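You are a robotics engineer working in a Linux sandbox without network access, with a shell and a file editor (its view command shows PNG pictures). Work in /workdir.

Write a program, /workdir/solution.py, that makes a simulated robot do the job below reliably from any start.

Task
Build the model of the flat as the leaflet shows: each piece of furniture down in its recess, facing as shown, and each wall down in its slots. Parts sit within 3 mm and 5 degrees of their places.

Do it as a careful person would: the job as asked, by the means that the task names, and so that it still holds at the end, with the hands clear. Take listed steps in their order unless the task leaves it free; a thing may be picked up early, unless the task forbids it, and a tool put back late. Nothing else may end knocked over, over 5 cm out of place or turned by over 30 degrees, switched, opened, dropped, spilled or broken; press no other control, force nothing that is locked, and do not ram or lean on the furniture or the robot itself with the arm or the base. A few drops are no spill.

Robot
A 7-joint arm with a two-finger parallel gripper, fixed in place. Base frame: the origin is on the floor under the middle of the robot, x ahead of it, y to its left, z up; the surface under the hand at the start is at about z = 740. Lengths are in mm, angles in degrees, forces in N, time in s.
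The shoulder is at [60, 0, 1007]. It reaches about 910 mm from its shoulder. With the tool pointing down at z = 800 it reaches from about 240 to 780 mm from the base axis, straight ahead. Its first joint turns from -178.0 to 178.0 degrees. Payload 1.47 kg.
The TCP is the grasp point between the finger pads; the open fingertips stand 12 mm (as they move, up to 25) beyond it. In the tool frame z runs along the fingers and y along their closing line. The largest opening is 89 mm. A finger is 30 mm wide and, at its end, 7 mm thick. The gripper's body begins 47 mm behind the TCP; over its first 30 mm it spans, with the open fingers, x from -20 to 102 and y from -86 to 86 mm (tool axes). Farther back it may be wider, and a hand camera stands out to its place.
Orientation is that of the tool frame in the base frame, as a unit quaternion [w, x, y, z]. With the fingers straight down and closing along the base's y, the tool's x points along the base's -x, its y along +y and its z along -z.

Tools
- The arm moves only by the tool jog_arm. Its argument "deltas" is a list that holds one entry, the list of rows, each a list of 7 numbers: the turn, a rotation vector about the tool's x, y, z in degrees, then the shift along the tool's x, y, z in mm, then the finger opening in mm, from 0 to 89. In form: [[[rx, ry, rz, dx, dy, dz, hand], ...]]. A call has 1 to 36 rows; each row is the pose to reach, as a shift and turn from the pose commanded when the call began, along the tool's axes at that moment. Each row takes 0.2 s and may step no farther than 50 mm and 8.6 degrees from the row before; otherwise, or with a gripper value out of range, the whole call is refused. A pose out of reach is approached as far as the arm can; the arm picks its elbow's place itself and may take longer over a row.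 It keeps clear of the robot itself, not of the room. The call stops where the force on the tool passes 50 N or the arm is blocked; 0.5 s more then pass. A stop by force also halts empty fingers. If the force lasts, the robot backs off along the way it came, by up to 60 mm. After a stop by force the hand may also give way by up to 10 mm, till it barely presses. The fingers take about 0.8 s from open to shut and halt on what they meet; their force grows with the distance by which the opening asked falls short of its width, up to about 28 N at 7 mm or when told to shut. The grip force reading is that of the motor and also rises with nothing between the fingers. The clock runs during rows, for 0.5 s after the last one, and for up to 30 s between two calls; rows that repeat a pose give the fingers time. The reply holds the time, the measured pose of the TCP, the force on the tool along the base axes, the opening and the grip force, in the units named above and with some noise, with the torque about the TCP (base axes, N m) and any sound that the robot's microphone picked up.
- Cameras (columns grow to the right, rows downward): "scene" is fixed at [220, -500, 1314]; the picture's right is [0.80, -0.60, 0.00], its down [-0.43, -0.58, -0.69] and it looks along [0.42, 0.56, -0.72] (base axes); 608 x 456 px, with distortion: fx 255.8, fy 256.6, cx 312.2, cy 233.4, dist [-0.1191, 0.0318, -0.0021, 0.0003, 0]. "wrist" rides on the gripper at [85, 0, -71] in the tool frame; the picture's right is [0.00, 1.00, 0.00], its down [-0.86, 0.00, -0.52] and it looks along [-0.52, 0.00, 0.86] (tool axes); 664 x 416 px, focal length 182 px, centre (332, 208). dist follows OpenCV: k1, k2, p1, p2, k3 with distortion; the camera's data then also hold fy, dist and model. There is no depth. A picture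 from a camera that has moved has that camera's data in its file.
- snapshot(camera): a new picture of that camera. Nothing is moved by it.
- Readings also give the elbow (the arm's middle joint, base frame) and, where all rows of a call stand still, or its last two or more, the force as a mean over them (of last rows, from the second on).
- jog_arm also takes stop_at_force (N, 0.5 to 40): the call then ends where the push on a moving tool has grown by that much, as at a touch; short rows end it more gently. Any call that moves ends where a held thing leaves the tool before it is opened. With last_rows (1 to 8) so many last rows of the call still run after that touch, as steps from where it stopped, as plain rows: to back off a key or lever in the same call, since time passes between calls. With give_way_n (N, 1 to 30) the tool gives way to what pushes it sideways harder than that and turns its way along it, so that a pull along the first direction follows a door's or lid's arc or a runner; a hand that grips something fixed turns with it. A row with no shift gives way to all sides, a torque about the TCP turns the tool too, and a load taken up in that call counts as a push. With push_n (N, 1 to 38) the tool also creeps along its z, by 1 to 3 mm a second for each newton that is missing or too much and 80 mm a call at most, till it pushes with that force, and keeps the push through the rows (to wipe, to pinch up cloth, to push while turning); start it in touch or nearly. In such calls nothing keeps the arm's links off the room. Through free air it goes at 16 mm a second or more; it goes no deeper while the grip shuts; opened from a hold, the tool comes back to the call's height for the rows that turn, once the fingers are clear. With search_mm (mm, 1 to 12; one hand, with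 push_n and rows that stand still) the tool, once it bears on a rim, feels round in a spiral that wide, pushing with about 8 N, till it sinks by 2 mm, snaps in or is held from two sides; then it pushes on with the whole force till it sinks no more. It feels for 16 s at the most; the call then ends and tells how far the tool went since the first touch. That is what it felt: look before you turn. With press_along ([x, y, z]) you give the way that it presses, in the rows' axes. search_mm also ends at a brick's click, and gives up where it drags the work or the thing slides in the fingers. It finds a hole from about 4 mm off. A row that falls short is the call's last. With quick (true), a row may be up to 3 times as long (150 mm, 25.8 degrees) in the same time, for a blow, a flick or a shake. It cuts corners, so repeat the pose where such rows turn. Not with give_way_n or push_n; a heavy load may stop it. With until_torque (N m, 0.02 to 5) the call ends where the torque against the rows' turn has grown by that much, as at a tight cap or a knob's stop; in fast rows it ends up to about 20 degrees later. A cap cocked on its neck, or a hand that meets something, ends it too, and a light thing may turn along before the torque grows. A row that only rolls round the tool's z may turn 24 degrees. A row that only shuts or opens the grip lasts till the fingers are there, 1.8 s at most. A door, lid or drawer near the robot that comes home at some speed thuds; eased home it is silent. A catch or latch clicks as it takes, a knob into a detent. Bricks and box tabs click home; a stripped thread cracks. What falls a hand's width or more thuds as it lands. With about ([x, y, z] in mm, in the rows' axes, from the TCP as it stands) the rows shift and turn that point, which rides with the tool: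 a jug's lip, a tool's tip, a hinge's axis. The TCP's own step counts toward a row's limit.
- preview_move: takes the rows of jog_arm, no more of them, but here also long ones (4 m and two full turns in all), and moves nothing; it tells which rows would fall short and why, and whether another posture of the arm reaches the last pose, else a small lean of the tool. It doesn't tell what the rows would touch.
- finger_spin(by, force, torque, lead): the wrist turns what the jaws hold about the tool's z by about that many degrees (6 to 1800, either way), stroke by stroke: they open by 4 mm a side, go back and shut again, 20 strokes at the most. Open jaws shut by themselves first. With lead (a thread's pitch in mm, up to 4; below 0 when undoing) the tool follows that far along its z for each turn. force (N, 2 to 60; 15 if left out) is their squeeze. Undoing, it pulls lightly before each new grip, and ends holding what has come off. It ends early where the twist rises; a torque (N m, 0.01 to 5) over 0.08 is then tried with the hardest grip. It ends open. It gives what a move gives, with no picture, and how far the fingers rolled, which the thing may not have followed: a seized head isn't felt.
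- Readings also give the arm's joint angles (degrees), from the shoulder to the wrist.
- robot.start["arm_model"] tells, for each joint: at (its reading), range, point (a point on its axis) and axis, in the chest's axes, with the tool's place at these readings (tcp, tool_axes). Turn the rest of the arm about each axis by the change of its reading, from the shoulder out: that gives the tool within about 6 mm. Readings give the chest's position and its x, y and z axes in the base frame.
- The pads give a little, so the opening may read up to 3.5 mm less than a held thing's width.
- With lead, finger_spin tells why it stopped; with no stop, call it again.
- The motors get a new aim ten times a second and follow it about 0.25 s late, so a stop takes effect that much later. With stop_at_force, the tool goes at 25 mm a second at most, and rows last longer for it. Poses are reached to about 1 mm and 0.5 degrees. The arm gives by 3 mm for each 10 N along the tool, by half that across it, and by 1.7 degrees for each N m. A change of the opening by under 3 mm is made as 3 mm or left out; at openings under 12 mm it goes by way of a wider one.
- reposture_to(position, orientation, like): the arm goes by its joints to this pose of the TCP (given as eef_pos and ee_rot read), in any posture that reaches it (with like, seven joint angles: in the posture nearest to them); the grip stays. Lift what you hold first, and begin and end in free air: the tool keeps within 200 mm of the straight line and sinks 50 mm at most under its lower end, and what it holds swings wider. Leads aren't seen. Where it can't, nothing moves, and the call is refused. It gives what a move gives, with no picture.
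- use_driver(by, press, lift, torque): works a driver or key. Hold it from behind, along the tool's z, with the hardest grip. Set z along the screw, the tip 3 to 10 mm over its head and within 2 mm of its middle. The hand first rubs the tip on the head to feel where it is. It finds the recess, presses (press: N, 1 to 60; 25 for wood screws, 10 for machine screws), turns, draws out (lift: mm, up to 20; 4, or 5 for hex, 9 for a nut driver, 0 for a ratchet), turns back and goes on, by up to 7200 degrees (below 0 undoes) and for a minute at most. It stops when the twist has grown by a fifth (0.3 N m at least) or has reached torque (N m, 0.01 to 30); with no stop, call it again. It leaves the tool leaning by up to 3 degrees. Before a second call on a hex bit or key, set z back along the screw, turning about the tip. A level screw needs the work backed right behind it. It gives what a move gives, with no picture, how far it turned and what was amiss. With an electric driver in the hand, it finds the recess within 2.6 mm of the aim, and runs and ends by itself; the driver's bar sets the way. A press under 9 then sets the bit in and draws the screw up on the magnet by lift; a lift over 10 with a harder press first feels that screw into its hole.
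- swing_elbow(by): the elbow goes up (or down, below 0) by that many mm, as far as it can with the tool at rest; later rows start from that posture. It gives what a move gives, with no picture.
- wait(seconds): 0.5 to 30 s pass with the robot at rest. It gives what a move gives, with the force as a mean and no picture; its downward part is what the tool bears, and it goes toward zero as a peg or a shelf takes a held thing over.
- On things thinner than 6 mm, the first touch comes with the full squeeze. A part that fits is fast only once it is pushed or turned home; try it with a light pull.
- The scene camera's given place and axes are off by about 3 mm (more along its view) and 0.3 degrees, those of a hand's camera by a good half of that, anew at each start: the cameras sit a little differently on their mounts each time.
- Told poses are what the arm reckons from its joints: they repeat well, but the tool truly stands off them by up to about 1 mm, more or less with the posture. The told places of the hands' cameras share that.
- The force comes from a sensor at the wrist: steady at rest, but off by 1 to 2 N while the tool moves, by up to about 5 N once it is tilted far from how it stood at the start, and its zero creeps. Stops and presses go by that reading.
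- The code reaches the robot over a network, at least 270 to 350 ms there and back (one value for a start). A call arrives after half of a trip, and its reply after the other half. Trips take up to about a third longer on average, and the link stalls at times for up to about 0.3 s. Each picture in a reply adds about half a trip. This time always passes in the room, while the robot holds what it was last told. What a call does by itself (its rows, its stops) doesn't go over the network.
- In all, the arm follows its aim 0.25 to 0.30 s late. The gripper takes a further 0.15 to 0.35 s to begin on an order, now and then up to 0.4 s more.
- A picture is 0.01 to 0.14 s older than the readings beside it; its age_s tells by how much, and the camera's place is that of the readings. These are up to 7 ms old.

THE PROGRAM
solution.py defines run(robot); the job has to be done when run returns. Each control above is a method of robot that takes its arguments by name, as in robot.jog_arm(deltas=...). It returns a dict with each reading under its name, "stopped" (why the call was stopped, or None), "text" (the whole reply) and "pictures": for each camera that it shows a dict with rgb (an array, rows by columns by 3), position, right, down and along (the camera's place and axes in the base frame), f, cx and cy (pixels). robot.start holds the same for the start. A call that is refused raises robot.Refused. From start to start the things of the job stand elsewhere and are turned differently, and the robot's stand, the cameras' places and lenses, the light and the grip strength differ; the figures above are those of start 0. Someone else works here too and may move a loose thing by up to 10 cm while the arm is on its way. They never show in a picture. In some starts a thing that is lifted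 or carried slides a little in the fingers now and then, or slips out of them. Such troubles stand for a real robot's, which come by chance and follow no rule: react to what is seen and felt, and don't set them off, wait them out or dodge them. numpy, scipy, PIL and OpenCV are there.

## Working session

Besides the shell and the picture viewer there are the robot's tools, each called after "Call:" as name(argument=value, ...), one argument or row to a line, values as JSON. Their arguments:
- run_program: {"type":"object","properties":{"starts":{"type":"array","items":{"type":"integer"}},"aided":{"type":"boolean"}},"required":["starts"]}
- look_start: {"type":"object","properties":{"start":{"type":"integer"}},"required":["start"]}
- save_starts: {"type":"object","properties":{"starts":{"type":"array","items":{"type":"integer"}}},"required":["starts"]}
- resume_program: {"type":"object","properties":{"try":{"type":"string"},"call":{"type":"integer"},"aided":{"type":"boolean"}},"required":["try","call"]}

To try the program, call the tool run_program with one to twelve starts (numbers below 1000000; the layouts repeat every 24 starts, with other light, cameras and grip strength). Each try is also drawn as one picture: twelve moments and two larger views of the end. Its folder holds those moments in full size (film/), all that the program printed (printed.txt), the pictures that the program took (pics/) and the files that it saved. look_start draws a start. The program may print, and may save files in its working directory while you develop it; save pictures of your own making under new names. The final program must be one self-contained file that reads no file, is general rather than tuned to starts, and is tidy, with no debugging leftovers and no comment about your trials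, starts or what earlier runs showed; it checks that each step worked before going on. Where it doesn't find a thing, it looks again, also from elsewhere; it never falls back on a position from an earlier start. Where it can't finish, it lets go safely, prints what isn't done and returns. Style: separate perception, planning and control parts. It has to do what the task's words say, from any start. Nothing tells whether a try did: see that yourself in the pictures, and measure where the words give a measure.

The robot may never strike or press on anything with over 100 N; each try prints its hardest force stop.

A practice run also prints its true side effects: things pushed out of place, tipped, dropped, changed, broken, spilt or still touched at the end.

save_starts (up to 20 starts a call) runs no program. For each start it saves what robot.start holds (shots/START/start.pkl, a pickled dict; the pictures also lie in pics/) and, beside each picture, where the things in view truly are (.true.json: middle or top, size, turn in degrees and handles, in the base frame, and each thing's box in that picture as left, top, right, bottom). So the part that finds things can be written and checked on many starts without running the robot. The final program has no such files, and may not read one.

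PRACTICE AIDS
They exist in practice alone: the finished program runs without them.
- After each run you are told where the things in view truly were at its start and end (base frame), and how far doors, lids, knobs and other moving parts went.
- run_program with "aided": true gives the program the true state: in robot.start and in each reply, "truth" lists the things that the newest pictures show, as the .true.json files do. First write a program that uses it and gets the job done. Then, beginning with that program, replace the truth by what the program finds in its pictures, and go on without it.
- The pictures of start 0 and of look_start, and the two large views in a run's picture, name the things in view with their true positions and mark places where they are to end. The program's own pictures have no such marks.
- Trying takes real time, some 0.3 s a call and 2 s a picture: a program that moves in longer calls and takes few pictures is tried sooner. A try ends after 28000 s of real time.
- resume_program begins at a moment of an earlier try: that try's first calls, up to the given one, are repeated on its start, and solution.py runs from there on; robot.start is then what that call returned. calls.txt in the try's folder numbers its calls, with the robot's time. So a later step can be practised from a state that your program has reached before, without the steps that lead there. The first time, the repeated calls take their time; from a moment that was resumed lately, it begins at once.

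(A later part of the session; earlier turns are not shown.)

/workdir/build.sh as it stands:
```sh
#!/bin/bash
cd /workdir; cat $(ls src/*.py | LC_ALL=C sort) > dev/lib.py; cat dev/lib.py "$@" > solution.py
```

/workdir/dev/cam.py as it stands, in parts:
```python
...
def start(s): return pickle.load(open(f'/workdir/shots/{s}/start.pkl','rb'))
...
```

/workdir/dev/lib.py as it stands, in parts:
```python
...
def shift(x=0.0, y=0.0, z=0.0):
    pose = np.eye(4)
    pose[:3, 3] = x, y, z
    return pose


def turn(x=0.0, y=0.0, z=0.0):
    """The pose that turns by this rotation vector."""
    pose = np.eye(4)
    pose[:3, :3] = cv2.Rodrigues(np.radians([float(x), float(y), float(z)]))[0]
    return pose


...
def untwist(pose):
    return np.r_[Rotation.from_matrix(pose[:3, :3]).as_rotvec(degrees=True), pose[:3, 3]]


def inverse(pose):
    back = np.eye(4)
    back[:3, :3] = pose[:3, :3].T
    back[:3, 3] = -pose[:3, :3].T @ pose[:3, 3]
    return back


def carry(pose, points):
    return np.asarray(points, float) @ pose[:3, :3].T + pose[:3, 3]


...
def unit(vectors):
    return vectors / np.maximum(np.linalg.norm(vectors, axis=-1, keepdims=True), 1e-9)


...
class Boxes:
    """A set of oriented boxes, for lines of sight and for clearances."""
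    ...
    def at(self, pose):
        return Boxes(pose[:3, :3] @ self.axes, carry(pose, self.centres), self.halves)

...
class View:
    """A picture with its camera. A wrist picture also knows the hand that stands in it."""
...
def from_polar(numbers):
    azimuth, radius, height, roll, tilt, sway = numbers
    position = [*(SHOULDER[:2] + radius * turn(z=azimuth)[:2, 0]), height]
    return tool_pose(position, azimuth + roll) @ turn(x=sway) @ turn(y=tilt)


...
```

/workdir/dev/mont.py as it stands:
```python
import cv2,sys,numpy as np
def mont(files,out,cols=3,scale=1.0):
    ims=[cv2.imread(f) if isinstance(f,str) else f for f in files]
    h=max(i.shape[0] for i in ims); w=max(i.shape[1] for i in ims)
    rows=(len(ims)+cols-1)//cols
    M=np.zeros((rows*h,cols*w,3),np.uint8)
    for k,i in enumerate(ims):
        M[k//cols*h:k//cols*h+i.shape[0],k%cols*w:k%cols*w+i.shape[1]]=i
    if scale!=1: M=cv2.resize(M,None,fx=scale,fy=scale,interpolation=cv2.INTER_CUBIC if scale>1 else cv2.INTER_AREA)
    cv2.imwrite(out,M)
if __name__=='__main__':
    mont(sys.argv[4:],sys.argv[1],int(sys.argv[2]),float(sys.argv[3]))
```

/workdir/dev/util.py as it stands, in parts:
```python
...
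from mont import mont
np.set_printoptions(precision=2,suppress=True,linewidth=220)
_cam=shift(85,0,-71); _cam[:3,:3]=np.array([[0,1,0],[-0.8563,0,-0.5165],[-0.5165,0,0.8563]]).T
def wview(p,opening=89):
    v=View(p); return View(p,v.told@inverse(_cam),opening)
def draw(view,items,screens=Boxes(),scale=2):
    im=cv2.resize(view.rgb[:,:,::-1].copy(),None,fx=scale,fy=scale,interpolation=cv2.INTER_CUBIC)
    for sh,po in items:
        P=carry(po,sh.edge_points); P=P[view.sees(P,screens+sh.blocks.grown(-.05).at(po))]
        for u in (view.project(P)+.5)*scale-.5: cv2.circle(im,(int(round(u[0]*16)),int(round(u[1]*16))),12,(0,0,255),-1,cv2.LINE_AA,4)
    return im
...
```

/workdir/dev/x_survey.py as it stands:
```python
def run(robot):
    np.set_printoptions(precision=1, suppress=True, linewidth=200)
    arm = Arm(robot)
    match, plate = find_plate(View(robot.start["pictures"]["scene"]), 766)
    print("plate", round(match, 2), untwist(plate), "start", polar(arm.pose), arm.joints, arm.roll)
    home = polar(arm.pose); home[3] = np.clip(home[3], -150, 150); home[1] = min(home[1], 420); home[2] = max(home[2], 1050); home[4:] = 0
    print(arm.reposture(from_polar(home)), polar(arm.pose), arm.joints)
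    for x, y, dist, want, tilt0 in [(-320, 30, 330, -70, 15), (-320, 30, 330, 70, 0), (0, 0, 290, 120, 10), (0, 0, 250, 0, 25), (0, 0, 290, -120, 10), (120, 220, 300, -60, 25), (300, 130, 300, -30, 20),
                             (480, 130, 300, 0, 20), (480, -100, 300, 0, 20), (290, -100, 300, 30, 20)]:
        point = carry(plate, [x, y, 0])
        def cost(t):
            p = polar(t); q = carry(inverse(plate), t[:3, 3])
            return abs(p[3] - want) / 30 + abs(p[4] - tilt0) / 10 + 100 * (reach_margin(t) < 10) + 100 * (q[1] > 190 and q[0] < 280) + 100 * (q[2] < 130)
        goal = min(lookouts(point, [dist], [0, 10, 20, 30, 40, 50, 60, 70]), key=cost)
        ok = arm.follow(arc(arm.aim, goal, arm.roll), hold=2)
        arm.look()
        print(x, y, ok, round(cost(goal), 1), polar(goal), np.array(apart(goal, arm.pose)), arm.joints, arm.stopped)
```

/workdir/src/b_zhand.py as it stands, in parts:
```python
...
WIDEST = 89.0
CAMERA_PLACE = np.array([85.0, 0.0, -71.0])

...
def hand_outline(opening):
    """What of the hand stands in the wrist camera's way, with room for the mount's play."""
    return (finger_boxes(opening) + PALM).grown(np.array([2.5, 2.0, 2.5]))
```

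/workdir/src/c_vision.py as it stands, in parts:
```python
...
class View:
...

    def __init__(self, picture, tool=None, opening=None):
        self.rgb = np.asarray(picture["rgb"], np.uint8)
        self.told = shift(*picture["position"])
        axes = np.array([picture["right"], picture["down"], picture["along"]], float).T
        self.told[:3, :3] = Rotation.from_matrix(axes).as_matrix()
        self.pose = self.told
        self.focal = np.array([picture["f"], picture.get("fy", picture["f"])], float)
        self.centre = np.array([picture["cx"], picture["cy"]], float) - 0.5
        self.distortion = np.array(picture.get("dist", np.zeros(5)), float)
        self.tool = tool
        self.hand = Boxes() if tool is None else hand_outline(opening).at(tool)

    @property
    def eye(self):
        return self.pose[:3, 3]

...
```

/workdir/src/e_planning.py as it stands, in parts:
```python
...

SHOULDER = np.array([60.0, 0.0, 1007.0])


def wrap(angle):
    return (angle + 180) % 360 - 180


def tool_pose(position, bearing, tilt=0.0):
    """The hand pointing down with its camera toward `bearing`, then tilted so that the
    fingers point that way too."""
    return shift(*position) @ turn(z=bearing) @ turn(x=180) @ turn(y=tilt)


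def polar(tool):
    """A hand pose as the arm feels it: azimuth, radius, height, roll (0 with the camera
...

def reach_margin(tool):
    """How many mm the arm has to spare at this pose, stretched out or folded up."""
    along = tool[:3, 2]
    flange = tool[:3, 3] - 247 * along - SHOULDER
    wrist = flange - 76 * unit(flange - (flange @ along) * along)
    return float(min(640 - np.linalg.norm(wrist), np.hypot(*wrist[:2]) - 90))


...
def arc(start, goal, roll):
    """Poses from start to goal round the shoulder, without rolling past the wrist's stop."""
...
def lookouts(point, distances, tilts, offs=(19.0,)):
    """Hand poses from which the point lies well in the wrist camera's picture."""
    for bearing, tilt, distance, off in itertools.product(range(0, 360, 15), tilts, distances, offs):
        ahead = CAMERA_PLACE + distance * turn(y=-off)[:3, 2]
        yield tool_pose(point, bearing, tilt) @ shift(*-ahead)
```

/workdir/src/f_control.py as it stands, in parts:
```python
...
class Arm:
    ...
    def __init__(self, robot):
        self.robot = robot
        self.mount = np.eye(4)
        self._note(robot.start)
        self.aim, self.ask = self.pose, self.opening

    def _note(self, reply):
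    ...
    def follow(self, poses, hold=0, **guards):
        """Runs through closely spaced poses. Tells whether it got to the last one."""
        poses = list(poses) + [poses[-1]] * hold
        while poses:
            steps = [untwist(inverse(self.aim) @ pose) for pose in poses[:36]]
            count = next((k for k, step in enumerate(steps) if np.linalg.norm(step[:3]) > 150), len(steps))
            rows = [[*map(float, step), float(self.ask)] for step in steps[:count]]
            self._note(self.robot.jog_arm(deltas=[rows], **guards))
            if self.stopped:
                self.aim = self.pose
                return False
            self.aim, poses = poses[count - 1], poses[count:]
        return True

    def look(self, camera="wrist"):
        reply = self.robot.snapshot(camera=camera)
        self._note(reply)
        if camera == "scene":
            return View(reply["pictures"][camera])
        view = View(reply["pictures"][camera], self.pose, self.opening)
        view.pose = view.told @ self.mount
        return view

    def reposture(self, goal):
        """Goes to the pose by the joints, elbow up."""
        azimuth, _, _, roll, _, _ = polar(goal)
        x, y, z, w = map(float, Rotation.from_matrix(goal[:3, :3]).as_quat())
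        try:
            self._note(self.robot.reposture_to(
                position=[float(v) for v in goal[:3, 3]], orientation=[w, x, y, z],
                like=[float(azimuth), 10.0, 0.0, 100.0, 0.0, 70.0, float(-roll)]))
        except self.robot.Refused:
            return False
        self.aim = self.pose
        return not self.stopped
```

Call:
run_program(
  starts=[0,1,9],
)

```text
start 0: the program crashed; ended at 12 s after 4 calls; force stops 0; side effects: none; picture: runs/010_start0/film.png
truly, at the start (base frame, mm): model sofa middle [384.0, -235.0, 757.0], turned 16.0 degrees; model coffee table middle [380.0, -438.0, 751.0], turned 80.0 degrees; model tv unit middle [509.0, -488.0, 765.0], turned -95.0 degrees; model bed middle [377.0, -352.0, 760.0], turned 98.0 degrees; model bathtub middle [337.0, -87.0, 754.0], turned -92.0 degrees; model washstand middle [735.0, -418.0, 760.0], turned -16.0 degrees; model desk middle [652.0, -309.0, 765.0], turned -7.0 degrees; model kitchen island middle [557.0, -232.0, 761.0], turned -33.0 degrees; model kitchen counter middle [550.0, -329.0, 761.0], turned -161.0 degrees; model larder middle [753.0, -214.0, 783.0], turned -98.0 degrees; model wardrobe middle [720.0, -327.0, 781.0], turned 29.0 degrees; model long inner wall middle [580.0, 299.0, 798.0], turned 5.0 degrees; model short inner wall middle [583.0, 259.0, 798.0], turned 5.0 degrees; model entrance wall middle [573.0, 378.0, 798.0], turned 5.0 degrees; model side wall middle [577.0, 338.0, 798.0], turned 5.0 degrees; model back wall middle [567.0, 458.0, 798.0], turned 5.0 degrees
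truly, at the end (base frame, mm): model sofa middle [384.0, -235.0, 757.0], turned 16.0 degrees; model coffee table middle [380.0, -438.0, 751.0], turned 80.0 degrees; model tv unit middle [509.0, -488.0, 765.0], turned -95.0 degrees; model bed middle [377.0, -352.0, 760.0], turned 98.0 degrees; model bathtub middle [337.0, -87.0, 754.0], turned -92.0 degrees; model washstand middle [735.0, -418.0, 760.0], turned -16.0 degrees; model desk middle [652.0, -309.0, 765.0], turned -7.0 degrees; model kitchen island middle [557.0, -232.0, 761.0], turned -33.0 degrees; model kitchen counter middle [550.0, -329.0, 761.0], turned -161.0 degrees; model larder middle [753.0, -214.0, 783.0], turned -98.0 degrees; model wardrobe middle [720.0, -327.0, 781.0], turned 29.0 degrees; model long inner wall middle [580.0, 299.0, 798.0], turned 5.0 degrees; model short inner wall middle [583.0, 259.0, 798.0], turned 5.0 degrees; model entrance wall middle [573.0, 378.0, 798.0], turned 5.0 degrees; model side wall middle [577.0, 338.0, 798.0], turned 5.0 degrees; model back wall middle [567.0, 458.0, 798.0], turned 5.0 degrees
plate 0.95 [ -0.  -0. -90. 520.   0. 766.] start [  39.3  474.8 1091.8  140.7   -0.     0. ] [  39.1   -0.5    0.2   97.     0.    83.6 -140.7] 140.6919150842051
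True [  39.3  419.6 1091.2  140.7   -0.1    0. ] [  38.8  -11.4    0.4  108.7    0.1   82.6 -140.8]
Traceback (most recent call last):
  File "solution.py", line 721, in run
    arm.look()
    ~~~~~~~~^^
  File "solution.py", line 685, in look
    self._note(reply)
    ~~~~~~~~~~^^^^^^^
  File "solution.py", line 655, in _note
    w, x, y, z = reply["ee_rot"]
                 ~~~~~^^^^^^^^^^
KeyError: 'ee_rot'

start 1: the program crashed; ended at 11 s after 4 calls; force stops 0; side effects: none; picture: runs/010_start1/film.png
truly, at the start (base frame, mm): model sofa middle [305.0, 166.0, 757.0], turned 152.0 degrees; model coffee table middle [682.0, 117.0, 751.0], turned -157.0 degrees; model tv unit middle [441.0, 130.0, 765.0], turned -102.0 degrees; model bed middle [609.0, 36.0, 760.0], turned -16.0 degrees; model bathtub middle [510.0, -22.0, 754.0], turned 83.0 degrees; model washstand middle [699.0, 443.0, 760.0], turned -161.0 degrees; model desk middle [552.0, 138.0, 765.0], turned -121.0 degrees; model kitchen island middle [512.0, 270.0, 761.0], turned -145.0 degrees; model kitchen counter middle [709.0, 274.0, 761.0], turned -128.0 degrees; model larder middle [489.0, 513.0, 783.0], turned 91.0 degrees; model wardrobe middle [595.0, 324.0, 781.0], turned -170.0 degrees; model long inner wall middle [187.0, 651.0, 798.0], turned 33.0 degrees; model short inner wall middle [209.0, 618.0, 798.0], turned 33.0 degrees; model entrance wall middle [144.0, 719.0, 798.0], turned 33.0 degrees; model side wall middle [165.0, 685.0, 798.0], turned 33.0 degrees; model back wall middle [100.0, 786.0, 798.0], turned 33.0 degrees
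truly, at the end (base frame, mm): model sofa middle [305.0, 166.0, 757.0], turned 152.0 degrees; model coffee table middle [682.0, 117.0, 751.0], turned -157.0 degrees; model tv unit middle [441.0, 130.0, 765.0], turned -102.0 degrees; model bed middle [609.0, 36.0, 760.0], turned -16.0 degrees; model bathtub middle [510.0, -22.0, 754.0], turned 83.0 degrees; model washstand middle [699.0, 443.0, 760.0], turned -161.0 degrees; model desk middle [552.0, 138.0, 765.0], turned -121.0 degrees; model kitchen island middle [512.0, 270.0, 761.0], turned -145.0 degrees; model kitchen counter middle [709.0, 274.0, 761.0], turned -128.0 degrees; model larder middle [489.0, 513.0, 783.0], turned 91.0 degrees; model wardrobe middle [595.0, 324.0, 781.0], turned -170.0 degrees; model long inner wall middle [187.0, 651.0, 798.0], turned 33.0 degrees; model short inner wall middle [209.0, 618.0, 798.0], turned 33.0 degrees; model entrance wall middle [144.0, 719.0, 798.0], turned 33.0 degrees; model side wall middle [165.0, 685.0, 798.0], turned 33.0 degrees; model back wall middle [100.0, 786.0, 798.0], turned 33.0 degrees
plate 0.94 [  0.   0. -45. 335. 405. 766.] start [  70.   461.  1005.9  110.    -0.     0. ] [  69.9   -2.9    0.2  113.8    0.    69.1 -109.9] 109.963993417636
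True [  70.1  419.9 1050.5  109.8    0.    -0.2] [  69.5  -11.7    0.6  115.7    0.1   75.9 -110. ]
Traceback (most recent call last):
  File "solution.py", line 721, in run
    arm.look()
    ~~~~~~~~^^
  File "solution.py", line 685, in look
    self._note(reply)
    ~~~~~~~~~~^^^^^^^
  File "solution.py", line 655, in _note
    w, x, y, z = reply["ee_rot"]
                 ~~~~~^^^^^^^^^^
KeyError: 'ee_rot'

start 9: the program crashed; ended at 9 s after 3 calls; force stops 0; side effects: none; picture: runs/010_start9/film.png
truly, at the start (base frame, mm): model sofa middle [459.0, -404.0, 757.0], turned -11.0 degrees; model coffee table middle [388.0, -496.0, 751.0], turned -120.0 degrees; model tv unit middle [564.0, -518.0, 765.0], turned -39.0 degrees; model bed middle [567.0, -359.0, 760.0], turned -100.0 degrees; model bathtub middle [544.0, -286.0, 754.0], turned 166.0 degrees; model washstand middle [819.0, -303.0, 760.0], turned -149.0 degrees; model desk middle [543.0, -432.0, 765.0], turned 17.0 degrees; model kitchen island middle [749.0, -105.0, 761.0], turned 93.0 degrees; model kitchen counter middle [806.0, -405.0, 761.0], turned 29.0 degrees; model larder middle [674.0, -350.0, 783.0], turned 124.0 degrees; model wardrobe middle [456.0, -490.0, 781.0], turned -34.0 degrees; model long inner wall middle [658.0, 229.0, 798.0], turned 18.0 degrees; model short inner wall middle [670.0, 191.0, 798.0], turned 18.0 degrees; model entrance wall middle [632.0, 305.0, 798.0], turned 18.0 degrees; model side wall middle [645.0, 267.0, 798.0], turned 18.0 degrees; model back wall middle [607.0, 381.0, 798.0], turned 18.0 degrees
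truly, at the end (base frame, mm): model sofa middle [459.0, -404.0, 757.0], turned -11.0 degrees; model coffee table middle [388.0, -496.0, 751.0], turned -120.0 degrees; model tv unit middle [564.0, -518.0, 765.0], turned -39.0 degrees; model bed middle [567.0, -359.0, 760.0], turned -100.0 degrees; model bathtub middle [544.0, -286.0, 754.0], turned 166.0 degrees; model washstand middle [819.0, -303.0, 760.0], turned -149.0 degrees; model desk middle [543.0, -432.0, 765.0], turned 17.0 degrees; model kitchen island middle [749.0, -105.0, 761.0], turned 93.0 degrees; model kitchen counter middle [806.0, -405.0, 761.0], turned 29.0 degrees; model larder middle [674.0, -350.0, 783.0], turned 124.0 degrees; model wardrobe middle [456.0, -490.0, 781.0], turned -34.0 degrees; model long inner wall middle [658.0, 229.0, 798.0], turned 18.0 degrees; model short inner wall middle [670.0, 191.0, 798.0], turned 18.0 degrees; model entrance wall middle [632.0, 305.0, 798.0], turned 18.0 degrees; model side wall middle [645.0, 267.0, 798.0], turned 18.0 degrees; model back wall middle [607.0, 381.0, 798.0], turned 18.0 degrees
plate 0.93 [ -0.  -0. -90. 575. -50. 766.] start [ -13.8  404.5 1004.3 -166.1   -0.     0. ] [-99.3 -47.5  64.  122.   41.7  85.3 130.5] -166.06903021629248
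True [ -13.8  405.2 1049.4 -149.9   -0.    -0.1] [-27.9 -14.7  12.3 118.3   3.3  76.2 146.9]
Traceback (most recent call last):
  File "solution.py", line 721, in run
    arm.look()
    ~~~~~~~~^^
  File "solution.py", line 685, in look
    self._note(reply)
    ~~~~~~~~~~^^^^^^^
  File "solution.py", line 655, in _note
    w, x, y, z = reply["ee_rot"]
                 ~~~~~^^^^^^^^^^
KeyError: 'ee_rot'
```

```bash
cd /workdir/dev && python3 -c "
from util import *
for s in range(24):
    st=cam.start(s); w,x,y,z=st['ee_rot']; P=shift(*st['eef_pos']); P[:3,:3]=Rotation.from_quat([x,y,z,w]).as_matrix()
    p=st['pictures']['wrist']; v=View(p); C=inverse(P)@v.told
    print(s,C[:3,3],C[:3,2]*100,p['f'],p['cx'],p['cy'],p['rgb'].shape,'dist' in p,st['ee_rot'])
"
```

```text
0 [ 85.7  -1.1 -70.3] [-51.59   0.01  85.66] 182.5 332.0 208.0 (416, 664, 3) False [0.0, 0.0, 1.0, 0.0]
1 [ 84.1   0.7 -69.8] [-51.77   0.02  85.56] 182.5 332.0 208.0 (416, 664, 3) False [0.0, 0.0, 1.0, 0.0]
2 [ 83.6   -0.27 -69.7 ] [-51.59   0.08  85.67] 182.5 332.0 208.0 (416, 664, 3) False [0.0, 0.001, 1.0, 0.0]
3 [ 84.   -0.4 -70.1] [-51.8    0.03  85.54] 182.5 332.0 208.0 (416, 664, 3) False [0.0, 0.0, 1.0, 0.0]
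4 [ 84.1   0.6 -69.9] [-51.73  -0.07  85.58] 182.5 332.0 208.0 (416, 664, 3) False [0.0, 0.0, 1.0, 0.0]
5 [ 84.06   0.27 -70.17] [-51.65   0.02  85.63] 182.5 332.0 208.0 (416, 664, 3) False [0.001, -0.001, 1.0, 0.0]
6 [ 84.7   -0.93 -70.1 ] [-51.7   -0.07  85.6 ] 182.5 332.0 208.0 (416, 664, 3) False [0.0, 0.001, 1.0, 0.001]
7 [ 86.    0.2 -70.2] [-51.81  -0.    85.53] 182.5 332.0 208.0 (416, 664, 3) False [0.0, 0.0, 1.0, 0.0]
8 [ 84.9   -0.83 -69.9 ] [-51.75  -0.1   85.57] 182.5 332.0 208.0 (416, 664, 3) False [0.0, -0.001, 1.0, 0.0]
9 [ 84.1    0.47 -69.8 ] [-51.71   0.03  85.59] 182.5 332.0 208.0 (416, 664, 3) False [0.0, -0.001, 1.0, 0.0]
10 [ 85.9   0.5 -69.8] [-51.65  -0.15  85.63] 182.5 332.0 208.0 (416, 664, 3) False [0.0, 0.0, 1.0, 0.0]
11 [ 85.84  -0.23 -69.83] [-51.87  -0.07  85.5 ] 182.5 332.0 208.0 (416, 664, 3) False [-0.001, -0.001, 1.0, 0.0]
12 [ 83.7  -0.7 -70.2] [-51.64   0.01  85.64] 182.5 332.0 208.0 (416, 664, 3) False [0.0, 0.0, 1.0, 0.0]
13 [ 86.1    0.51 -69.7 ] [-51.68   0.01  85.61] 182.5 332.0 208.0 (416, 664, 3) False [0.0, -0.001, 1.0, 0.001]
14 [ 86.1    0.26 -69.8 ] [-51.71   0.19  85.59] 182.5 332.0 208.0 (416, 664, 3) False [0.0, 0.0, 1.0, -0.001]
15 [ 84.64   0.43 -69.93] [-51.87   0.1   85.5 ] 182.5 332.0 208.0 (416, 664, 3) False [-0.001, -0.001, 1.0, -0.001]
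16 [ 86.    -0.66 -69.9 ] [-51.69   0.13  85.6 ] 182.5 332.0 208.0 (416, 664, 3) False [0.0, 0.0, 1.0, 0.001]
17 [ 85.     1.17 -69.9 ] [-51.72   0.03  85.58] 182.5 332.0 208.0 (416, 664, 3) False [0.0, 0.001, 1.0, 0.001]
18 [ 85.3   -1.17 -70.  ] [-51.55   0.06  85.69] 182.5 332.0 208.0 (416, 664, 3) False [0.0, 0.001, 1.0, 0.0]
19 [ 85.4   -1.34 -69.9 ] [-51.71   0.03  85.59] 182.5 332.0 208.0 (416, 664, 3) False [0.0, 0.0, 1.0, -0.001]
20 [ 84.2   -0.77 -70.  ] [-51.77   0.1   85.55] 182.5 332.0 208.0 (416, 664, 3) False [0.0, 0.001, 1.0, 0.0]
21 [ 84.4    0.13 -70.1 ] [-51.74   0.04  85.58] 182.5 332.0 208.0 (416, 664, 3) False [0.0, 0.001, 1.0, 0.0]
22 [ 86.2  -0.4 -69.8] [-51.7    0.07  85.6 ] 182.5 332.0 208.0 (416, 664, 3) False [0.0, 0.0, 1.0, 0.0]
23 [ 85.7   1.1 -69.6] [-51.73  -0.12  85.58] 182.5 332.0 208.0 (416, 664, 3) False [0.0, 0.0, 1.0, 0.0]
```

```bash
cd /workdir && python3 - <<'EOF'
import re
s=open('src/f_control.py').read()
s=s.replace('''        reply = self.robot.snapshot(camera=camera)
        self._note(reply)
        if camera == "scene":
            return View(reply["pictures"][camera])
        view = View(reply["pictures"][camera], self.pose, self.opening)
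''','''        picture = self.robot.snapshot(camera=camera)["pictures"][camera]
        if camera == "scene":
            return View(picture)
        view = View(picture, self.pose, self.opening)
''')
open('src/f_control.py','w').write(s)
s=open('dev/x_survey.py').read()
s=s.replace("        arm.look()\n","        v = arm.look()\n        print('   cam', (inverse(arm.pose) @ v.told)[:3, 3], (inverse(arm.pose) @ v.told)[:3, 2] * 100)\n")
open('dev/x_survey.py','w').write(s)
EOF
./build.sh dev/x_survey.py
```

```text
(no output)
```

Call:
run_program(
  starts=[9],
)

```text
start 9: the program ran to its end; ended at 44 s after 22 calls; force stops 0; side effects: none; picture: runs/011_start9/film.png
truly, at the start (base frame, mm): model sofa middle [459.0, -404.0, 757.0], turned -11.0 degrees; model coffee table middle [388.0, -496.0, 751.0], turned -120.0 degrees; model tv unit middle [564.0, -518.0, 765.0], turned -39.0 degrees; model bed middle [567.0, -359.0, 760.0], turned -100.0 degrees; model bathtub middle [544.0, -286.0, 754.0], turned 166.0 degrees; model washstand middle [819.0, -303.0, 760.0], turned -149.0 degrees; model desk middle [543.0, -432.0, 765.0], turned 17.0 degrees; model kitchen island middle [749.0, -105.0, 761.0], turned 93.0 degrees; model kitchen counter middle [806.0, -405.0, 761.0], turned 29.0 degrees; model larder middle [674.0, -350.0, 783.0], turned 124.0 degrees; model wardrobe middle [456.0, -490.0, 781.0], turned -34.0 degrees; model long inner wall middle [658.0, 229.0, 798.0], turned 18.0 degrees; model short inner wall middle [670.0, 191.0, 798.0], turned 18.0 degrees; model entrance wall middle [632.0, 305.0, 798.0], turned 18.0 degrees; model side wall middle [645.0, 267.0, 798.0], turned 18.0 degrees; model back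 wall middle [607.0, 381.0, 798.0], turned 18.0 degrees
truly, at the end (base frame, mm): model sofa middle [459.0, -404.0, 757.0], turned -11.0 degrees; model coffee table middle [388.0, -496.0, 751.0], turned -120.0 degrees; model tv unit middle [564.0, -518.0, 765.0], turned -39.0 degrees; model bed middle [567.0, -359.0, 760.0], turned -100.0 degrees; model bathtub middle [544.0, -286.0, 754.0], turned 166.0 degrees; model washstand middle [819.0, -303.0, 760.0], turned -149.0 degrees; model desk middle [543.0, -432.0, 765.0], turned 17.0 degrees; model kitchen island middle [749.0, -105.0, 761.0], turned 93.0 degrees; model kitchen counter middle [806.0, -405.0, 761.0], turned 29.0 degrees; model larder middle [674.0, -350.0, 783.0], turned 124.0 degrees; model wardrobe middle [456.0, -490.0, 781.0], turned -34.0 degrees; model long inner wall middle [658.0, 229.0, 798.0], turned 18.0 degrees; model short inner wall middle [670.0, 191.0, 798.0], turned 18.0 degrees; model entrance wall middle [632.0, 305.0, 798.0], turned 18.0 degrees; model side wall middle [645.0, 267.0, 798.0], turned 18.0 degrees; model back wall middle [607.0, 381.0, 798.0], turned 18.0 degrees
plate 0.93 [ -0.  -0. -90. 575. -50. 766.] start [ -13.8  404.5 1004.3 -166.1   -0.     0. ] [-99.3 -47.5  64.  122.   41.7  85.3 130.5] -166.06903021629248
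True [ -13.8  404.4 1049.2 -149.9    0.     0.1] [-27.8 -15.   12.4 118.6   3.2  76.1 147.1]
   cam [ 85.7  -1.1 -70. ] [-51.7   0.1  85.6]
-320 30 True 0.6 [  28.1  602.2 1007.3  -73.1   10.    -0. ] [1.7 0.4] [  4.7  27.3  36.3  79.7 -26.1  77.5  88.4] None
   cam [ 85.    1.1 -69.9] [-51.7   0.1  85.6]
-320 30 True 0.2 [  28.4  613.  1007.    76.6   -0.     0. ] [2.1 0.3] [ -8.3  41.3  60.3  70.1 -35.   86.8 -58.2] None
   cam [ 84.9   0.8 -70.4] [-51.7   0.1  85.6]
0 0 True 0.2 [ -8.2 527.1 967.7 113.2  10.    0. ] [0.8 0.3] [-70.4  34.9  74.5  97.4 -24.4  75.9 -96.4] None
   cam [ 86.   -0.4 -69.4] [-51.7   0.2  85.6]
0 0 True 0.7 [ -6.3 457.8 920.2   6.3  20.   -0. ] [1.1 0.5] [-137.    15.9  129.4  142.9  -18.8   28.5    6.3] None
   cam [ 84.4  -0.7 -70.1] [-51.7   0.1  85.6]
0 0 True 0.1 [  -3.   528.7  967.7 -117.    10.     0. ] [1.  0.1] [-144.3  -19.1  139.2   97.1    3.5   72.6  114.9] None
   cam [ 84.9  -1.  -69.8] [-51.8  -0.1  85.5]
120 220 True 0.7 [ -7.2 692.9 956.5 -52.8  30.    0. ] [1.2 0.3] [-153.8  -39.4  142.    79.7   -2.9   51.1   60.1] None
   cam [ 85.5  -1.  -69.9] [-51.6   0.1  85.6]
300 130 True 0.1 [-25.8 682.7 970.2 -34.2  20.    0. ] [1.  0.1] [-166.8  -41.   128.2   79.9   24.3   55.8   23.4] None
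   cam [ 85.2  -1.  -70.1] [-51.6   0.   85.7]
480 130 True 1.2 [-38.7 740.  956.5  -6.3  30.    0. ] [1.6 0.4] [-175.3  -58.3  109.3   77.4   66.4   52.8  -23.8] None
   cam [ 85.5  -0.6 -69.8] [-51.8   0.1  85.6]
480 -100 True 0.3 [-52.6 612.8 970.2   7.6  20.   -0. ] [1.1 0.3] [-170.9  -43.6   98.7  101.5   58.3   60.5  -42.6] None
   cam [ 85.7  -0.5 -69.6] [-51.7  -0.1  85.6]
290 -100 True 0.1 [-42.3 481.7 970.2  27.3  20.    0. ] [0.6 0.1] [-127.6  -34.5   71.1  128.    54.9   59.8  -68. ] None
```

```bash
cd /workdir && python3 - <<'EOF'
s=open('src/e_planning.py').read()
s=s.replace('''def reach_margin(tool):
    """How many mm the arm has to spare at this pose, stretched out or folded up."""
    along = tool[:3, 2]
    flange = tool[:3, 3] - 247 * along - SHOULDER
    wrist = flange - 76 * unit(flange - (flange @ along) * along)
    return float(min(640 - np.linalg.norm(wrist), np.hypot(*wrist[:2]) - 90))
''','''def wrist_of(tool):
    """Where the arm's wrist is at this pose, seen from the shoulder."""
    along = tool[:3, 2]
    flange = tool[:3, 3] - 247 * along - SHOULDER
    return flange - 76 * unit(flange - (flange @ along) * along)


def reach_margin(tool):
    """How many mm the arm has to spare at this pose, stretched out or folded up."""
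    wrist = wrist_of(tool)
    return float(min(UPPER_ARM + FOREARM - 9 - np.linalg.norm(wrist), np.hypot(*wrist[:2]) - 90))


def easy_posture(tool):
    """Roughly the joint angles for this pose with the elbow up."""
    wrist = wrist_of(tool)
    span, azimuth = np.linalg.norm(wrist), np.degrees(np.arctan2(wrist[1], wrist[0]))
    sides = np.array([[UPPER_ARM, span, FOREARM], [UPPER_ARM, FOREARM, span]])
    cosines = (sides[:, 0] ** 2 + sides[:, 1] ** 2 - sides[:, 2] ** 2) / (2 * sides[:, 0] * sides[:, 1])
    at_shoulder, at_elbow = np.degrees(np.arccos(np.clip(cosines, -1, 1)))
    shoulder = np.degrees(np.arccos(wrist[2] / span)) - at_shoulder - 10.2
    elbow = 202.9 - at_elbow
    forearm = turn(z=azimuth) @ turn(y=shoulder + elbow)
    hand = (inverse(forearm) @ tool)[:3, :3]
    twist_by, bend, roll = Rotation.from_matrix(hand).as_euler("ZYZ", degrees=True)
    if abs(twist_by) > 90:
        twist_by, bend, roll = wrap(twist_by + 180), -bend, roll + 180
    return [float(v) for v in (azimuth, shoulder, 0, elbow, twist_by, bend, wrap(roll + 180))]
''').replace('SHOULDER = np.array([60.0, 0.0, 1007.0])\n','SHOULDER = np.array([60.0, 0.0, 1007.0])\nUPPER_ARM, FOREARM = 297.7, 351.2\n')
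open('src/e_planning.py','w').write(s)
s=open('src/f_control.py').read()
s=s.replace('''        azimuth, _, _, roll, _, _ = polar(goal)
''','').replace('''like=[float(azimuth), 10.0, 0.0, 100.0, 0.0, 70.0, float(-roll)]))''','like=easy_posture(goal)))').replace('''        self.aim = self.pose
        return not self.stopped''','''        self.aim = self.pose if self.stopped else goal
        return not self.stopped''')
s=s.replace('''        view = View(picture, self.pose, self.opening)
        view.pose = view.told @ self.mount
        return view
''','''        return self._wrist_view(picture)

    def _wrist_view(self, picture):
        """The camera's told place is tied to the hand's, so that both tell of the same room."""
        self.offsets.append(np.array(picture["position"]) - carry(self.pose, CAMERA[:3, 3]))
        view = View(dict(picture, position=picture["position"] - np.median(self.offsets, axis=0)))
        view.put_on_hand(self.opening, self.mount)
        return view
''').replace("self.mount = np.eye(4)\n","self.mount, self.offsets = np.eye(4), []\n")
open('src/f_control.py','w').write(s)
s=open('src/c_vision.py').read()
s=s.replace("def __init__(self, picture, tool=None, opening=None):","def __init__(self, picture):")
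s=s.replace('''        self.tool = tool
        self.hand = Boxes() if tool is None else hand_outline(opening).at(tool)
''','''        self.tool, self.hand = None, Boxes()

    def put_on_hand(self, opening, mount):
        self.tool, self.pose = self.told @ inverse(CAMERA), self.told @ mount
        self.hand = hand_outline(opening).at(self.tool)
''')
open('src/c_vision.py','w').write(s)
s=open('src/b_zhand.py').read()
s=s.replace("CAMERA_PLACE = np.array([85.0, 0.0, -71.0])","CAMERA = shift(85, 0, -70) @ turn(y=-31.13) @ turn(z=90)")
open('src/b_zhand.py','w').write(s)
s=open('src/e_planning.py').read()
s=s.replace("CAMERA_PLACE +","CAMERA[:3, 3] +")
open('src/e_planning.py','w').write(s)
s=open('dev/x_survey.py').read()
s=s.replace("ok = arm.follow(arc(arm.aim, goal, arm.roll), hold=2)","ok = arm.reposture(goal); p1 = arm.pose; t1 = arm.text[:12]; arm.follow([goal]); print('  after', untwist(inverse(goal) @ p1), untwist(inverse(goal) @ arm.pose), t1, np.array(easy_posture(goal)))")
s=s.replace("        print('   cam', (inverse(arm.pose) @ v.told)[:3, 3], (inverse(arm.pose) @ v.told)[:3, 2] * 100)\n","        print('   cam', untwist(inverse(arm.pose) @ v.tool))\n")
s=s.replace("precision=1","precision=2")
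open('dev/x_survey.py','w').write(s)
s=open('dev/util.py').read()
s=s[:s.index("_cam=")]+'''def wview(p,opening=89,off=0,mount=np.eye(4)):
    v=View(dict(p,position=p['position']-off)); v.put_on_hand(opening,mount); return v
'''+s[s.index("def draw"):]
open('dev/util.py','w').write(s)
EOF
./build.sh dev/x_survey.py; cd dev; python3 -c "
from util import *
print(CAMERA, np.array(easy_posture(tool_pose([427.4,300.8,1091.8],180))))"
```

```text
[[  0.    -0.86  -0.52  85.  ]
 [  1.     0.     0.     0.  ]
 [  0.    -0.52   0.86 -70.  ]
 [  0.     0.     0.     1.  ]] [  39.31   -0.59    0.     97.03    0.     83.56 -140.69]
```

Call:
run_program(
  starts=[9],
)

```text
start 9: the program ran to its end; ended at 45 s after 31 calls; force stops 0; side effects: none; picture: runs/012_start9/film.png
truly, at the start (base frame, mm): model sofa middle [459.0, -404.0, 757.0], turned -11.0 degrees; model coffee table middle [388.0, -496.0, 751.0], turned -120.0 degrees; model tv unit middle [564.0, -518.0, 765.0], turned -39.0 degrees; model bed middle [567.0, -359.0, 760.0], turned -100.0 degrees; model bathtub middle [544.0, -286.0, 754.0], turned 166.0 degrees; model washstand middle [819.0, -303.0, 760.0], turned -149.0 degrees; model desk middle [543.0, -432.0, 765.0], turned 17.0 degrees; model kitchen island middle [749.0, -105.0, 761.0], turned 93.0 degrees; model kitchen counter middle [806.0, -405.0, 761.0], turned 29.0 degrees; model larder middle [674.0, -350.0, 783.0], turned 124.0 degrees; model wardrobe middle [456.0, -490.0, 781.0], turned -34.0 degrees; model long inner wall middle [658.0, 229.0, 798.0], turned 18.0 degrees; model short inner wall middle [670.0, 191.0, 798.0], turned 18.0 degrees; model entrance wall middle [632.0, 305.0, 798.0], turned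 18.0 degrees; model side wall middle [645.0, 267.0, 798.0], turned 18.0 degrees; model back wall middle [607.0, 381.0, 798.0], turned 18.0 degrees
truly, at the end (base frame, mm): model sofa middle [459.0, -404.0, 757.0], turned -11.0 degrees; model coffee table middle [388.0, -496.0, 751.0], turned -120.0 degrees; model tv unit middle [564.0, -518.0, 765.0], turned -39.0 degrees; model bed middle [567.0, -359.0, 760.0], turned -100.0 degrees; model bathtub middle [544.0, -286.0, 754.0], turned 166.0 degrees; model washstand middle [819.0, -303.0, 760.0], turned -149.0 degrees; model desk middle [543.0, -432.0, 765.0], turned 17.0 degrees; model kitchen island middle [749.0, -105.0, 761.0], turned 93.0 degrees; model kitchen counter middle [806.0, -405.0, 761.0], turned 29.0 degrees; model larder middle [674.0, -350.0, 783.0], turned 124.0 degrees; model wardrobe middle [456.0, -490.0, 781.0], turned -34.0 degrees; model long inner wall middle [658.0, 229.0, 798.0], turned 18.0 degrees; model short inner wall middle [670.0, 191.0, 798.0], turned 18.0 degrees; model entrance wall middle [632.0, 305.0, 798.0], turned 18.0 degrees; model side wall middle [645.0, 267.0, 798.0], turned 18.0 degrees; model back wall middle [607.0, 381.0, 798.0], turned 18.0 degrees
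07  0.07  0.77  0.15] [-0.15 -0.2   0.06 -0.1  -0.1   0.12] time: 16.0
e [ -13.02   14.41    0.     98.2     9.26   72.35 -121.21]
   cam [ 0.08 -0.04 -0.05 -0.02 -0.25 -0.12]
0 0 True 0.2 [ -8.21 527.18 968.73 113.21  10.     0.  ] [0.19 0.26] [ -11.3   14.2   -0.7   98.3    9.4   72.1 -120.1] None
  after [-0.04  0.04  0.23 -0.24  0.2   0.35] [ 0.   -0.08  0.    0.11 -0.1   0.27] time: 21.6
e [ -7.71 -10.41   0.   143.42   5.75  27.27 -12.36]
   cam [ 0.03  0.02 -0.    0.12 -0.05  0.12]
0 0 True 0.7 [ -6.28 457.45 921.11   6.28  20.    -0.  ] [0.31 0.08] [ -7.1 -10.2   0.4 143.3   5.2  27.3 -10.9] None
  after [-0.07 -0.24  0.02 -0.22  0.24 -0.11] [-0.12 -0.14 -0.14 -0.17  0.33 -0.1 ] time: 26.7
e [  1.67  15.2    0.    96.99  -8.88  73.29 124.64]
   cam [ 0.08 -0.06  0.01 -0.   -0.1  -0.08]
0 0 True 0.1 [  -2.96  528.8   968.73 -117.04   10.      0.  ] [0.38 0.23] [  3.4  15.2  -3.2  96.9  -7.9  73.1 122.8] None
  after [-0.14 -0.17 -0.17 -0.12  0.49  0.82] [-0.11 -0.09 -0.06  0.26  0.03 -0.23] time: 30.3
e [  1.8   34.09   0.    79.89 -32.37  55.4   78.03]
   cam [ 0.04 -0.05 -0.08 -0.46 -0.22 -0.15]
120 220 True 0.7 [ -7.22 692.56 957.37 -52.78  30.     0.  ] [0.35 0.16] [  1.3  34.1  -2.1  78.3 -30.   55.5  74.2] None
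  after [-0.06 -0.13 -0.22 -0.02 -0.22 -0.  ] [-0.16 -0.07 -0.24 -0.05  0.05  0.3 ] time: 33.4
e [-21.31  30.42   0.    80.57 -15.3   54.13  46.06]
   cam [-0.03  0.01 -0.03 -0.1   0.03 -0.5 ]
300 130 True 0.1 [-25.8  682.45 971.1  -34.2   20.     0.  ] [0.31 0.29] [-21.6  30.6  -1.   80.  -14.4  54.4  44.2] None
  after [-0.05 -0.14 -0.   -0.27  0.07  0.27] [-0.12  0.04  0.03 -0.38  0.14  0.32] time: 36.7
e [-37.56  34.66   0.    81.95  -6.68  33.78  12.01]
   cam [ 0.05 -0.08 -0.03 -0.14 -0.11 -0.13]
480 130 True 1.2 [-38.69 739.48 957.37  -6.31  30.     0.  ] [0.52 0.12] [-37.7  34.7  -0.4  81.9  -6.   33.8  11.2] None
  after [0.21 0.12 0.09 0.23 0.49 0.2 ] [ 0.07  0.04  0.02  0.47  0.28 -0.25] time: 39.9
e [-53.85  13.81   0.   105.69   4.62  40.82 -11.82]
   cam [ 0.08  0.02 -0.02 -0.25  0.01  0.09]
480 -100 True 0.3 [-52.63 612.47 971.1    7.63  20.    -0.  ] [0.6  0.08] [-53.9  13.9   0.4 105.6   4.5  40.8 -11.3] None
  after [-0.2   0.12 -0.34  0.73 -0.82 -0.58] [-0.04 -0.14 -0.08  0.01  0.23  0.11] time: 43.0
e [-48.14  -8.83   0.   132.21  16.6   40.87 -44.23]
   cam [-0.04  0.09 -0.07  0.14  0.14 -0.19]
290 -100 True 0.1 [-42.33 481.42 971.1   27.33  20.     0.  ] [0.25 0.16] [-50.2  -8.9   4.5 131.7  16.4  40.9 -41.7] None
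```

```bash
cd /workdir && python3 - <<'EOF'
s=open('dev/x_survey.py').read()
import re
s=s.replace("; p1 = arm.pose; t1 = arm.text[:12]; arm.follow([goal]); print('  after', untwist(inverse(goal) @ p1), untwist(inverse(goal) @ arm.pose), t1, np.array(easy_posture(goal)))","; arm.follow([goal])")
s=s[:s.index("        print('   cam'")]+'''        if not ok: print(x, y, arm.stopped)
    print(np.median(arm.offsets, axis=0).round(2).tolist())
'''
s=s.replace('''    print("plate", round(match, 2), untwist(plate), "start", polar(arm.pose), arm.joints, arm.roll)\n''','')
s=s.replace("print(arm.reposture(from_polar(home)), polar(arm.pose), arm.joints)","print(arm.reposture(from_polar(home)), round(match, 2))")
open('dev/x_survey.py','w').write(s)
EOF
./build.sh dev/x_survey.py
```

```text
(no output)
```

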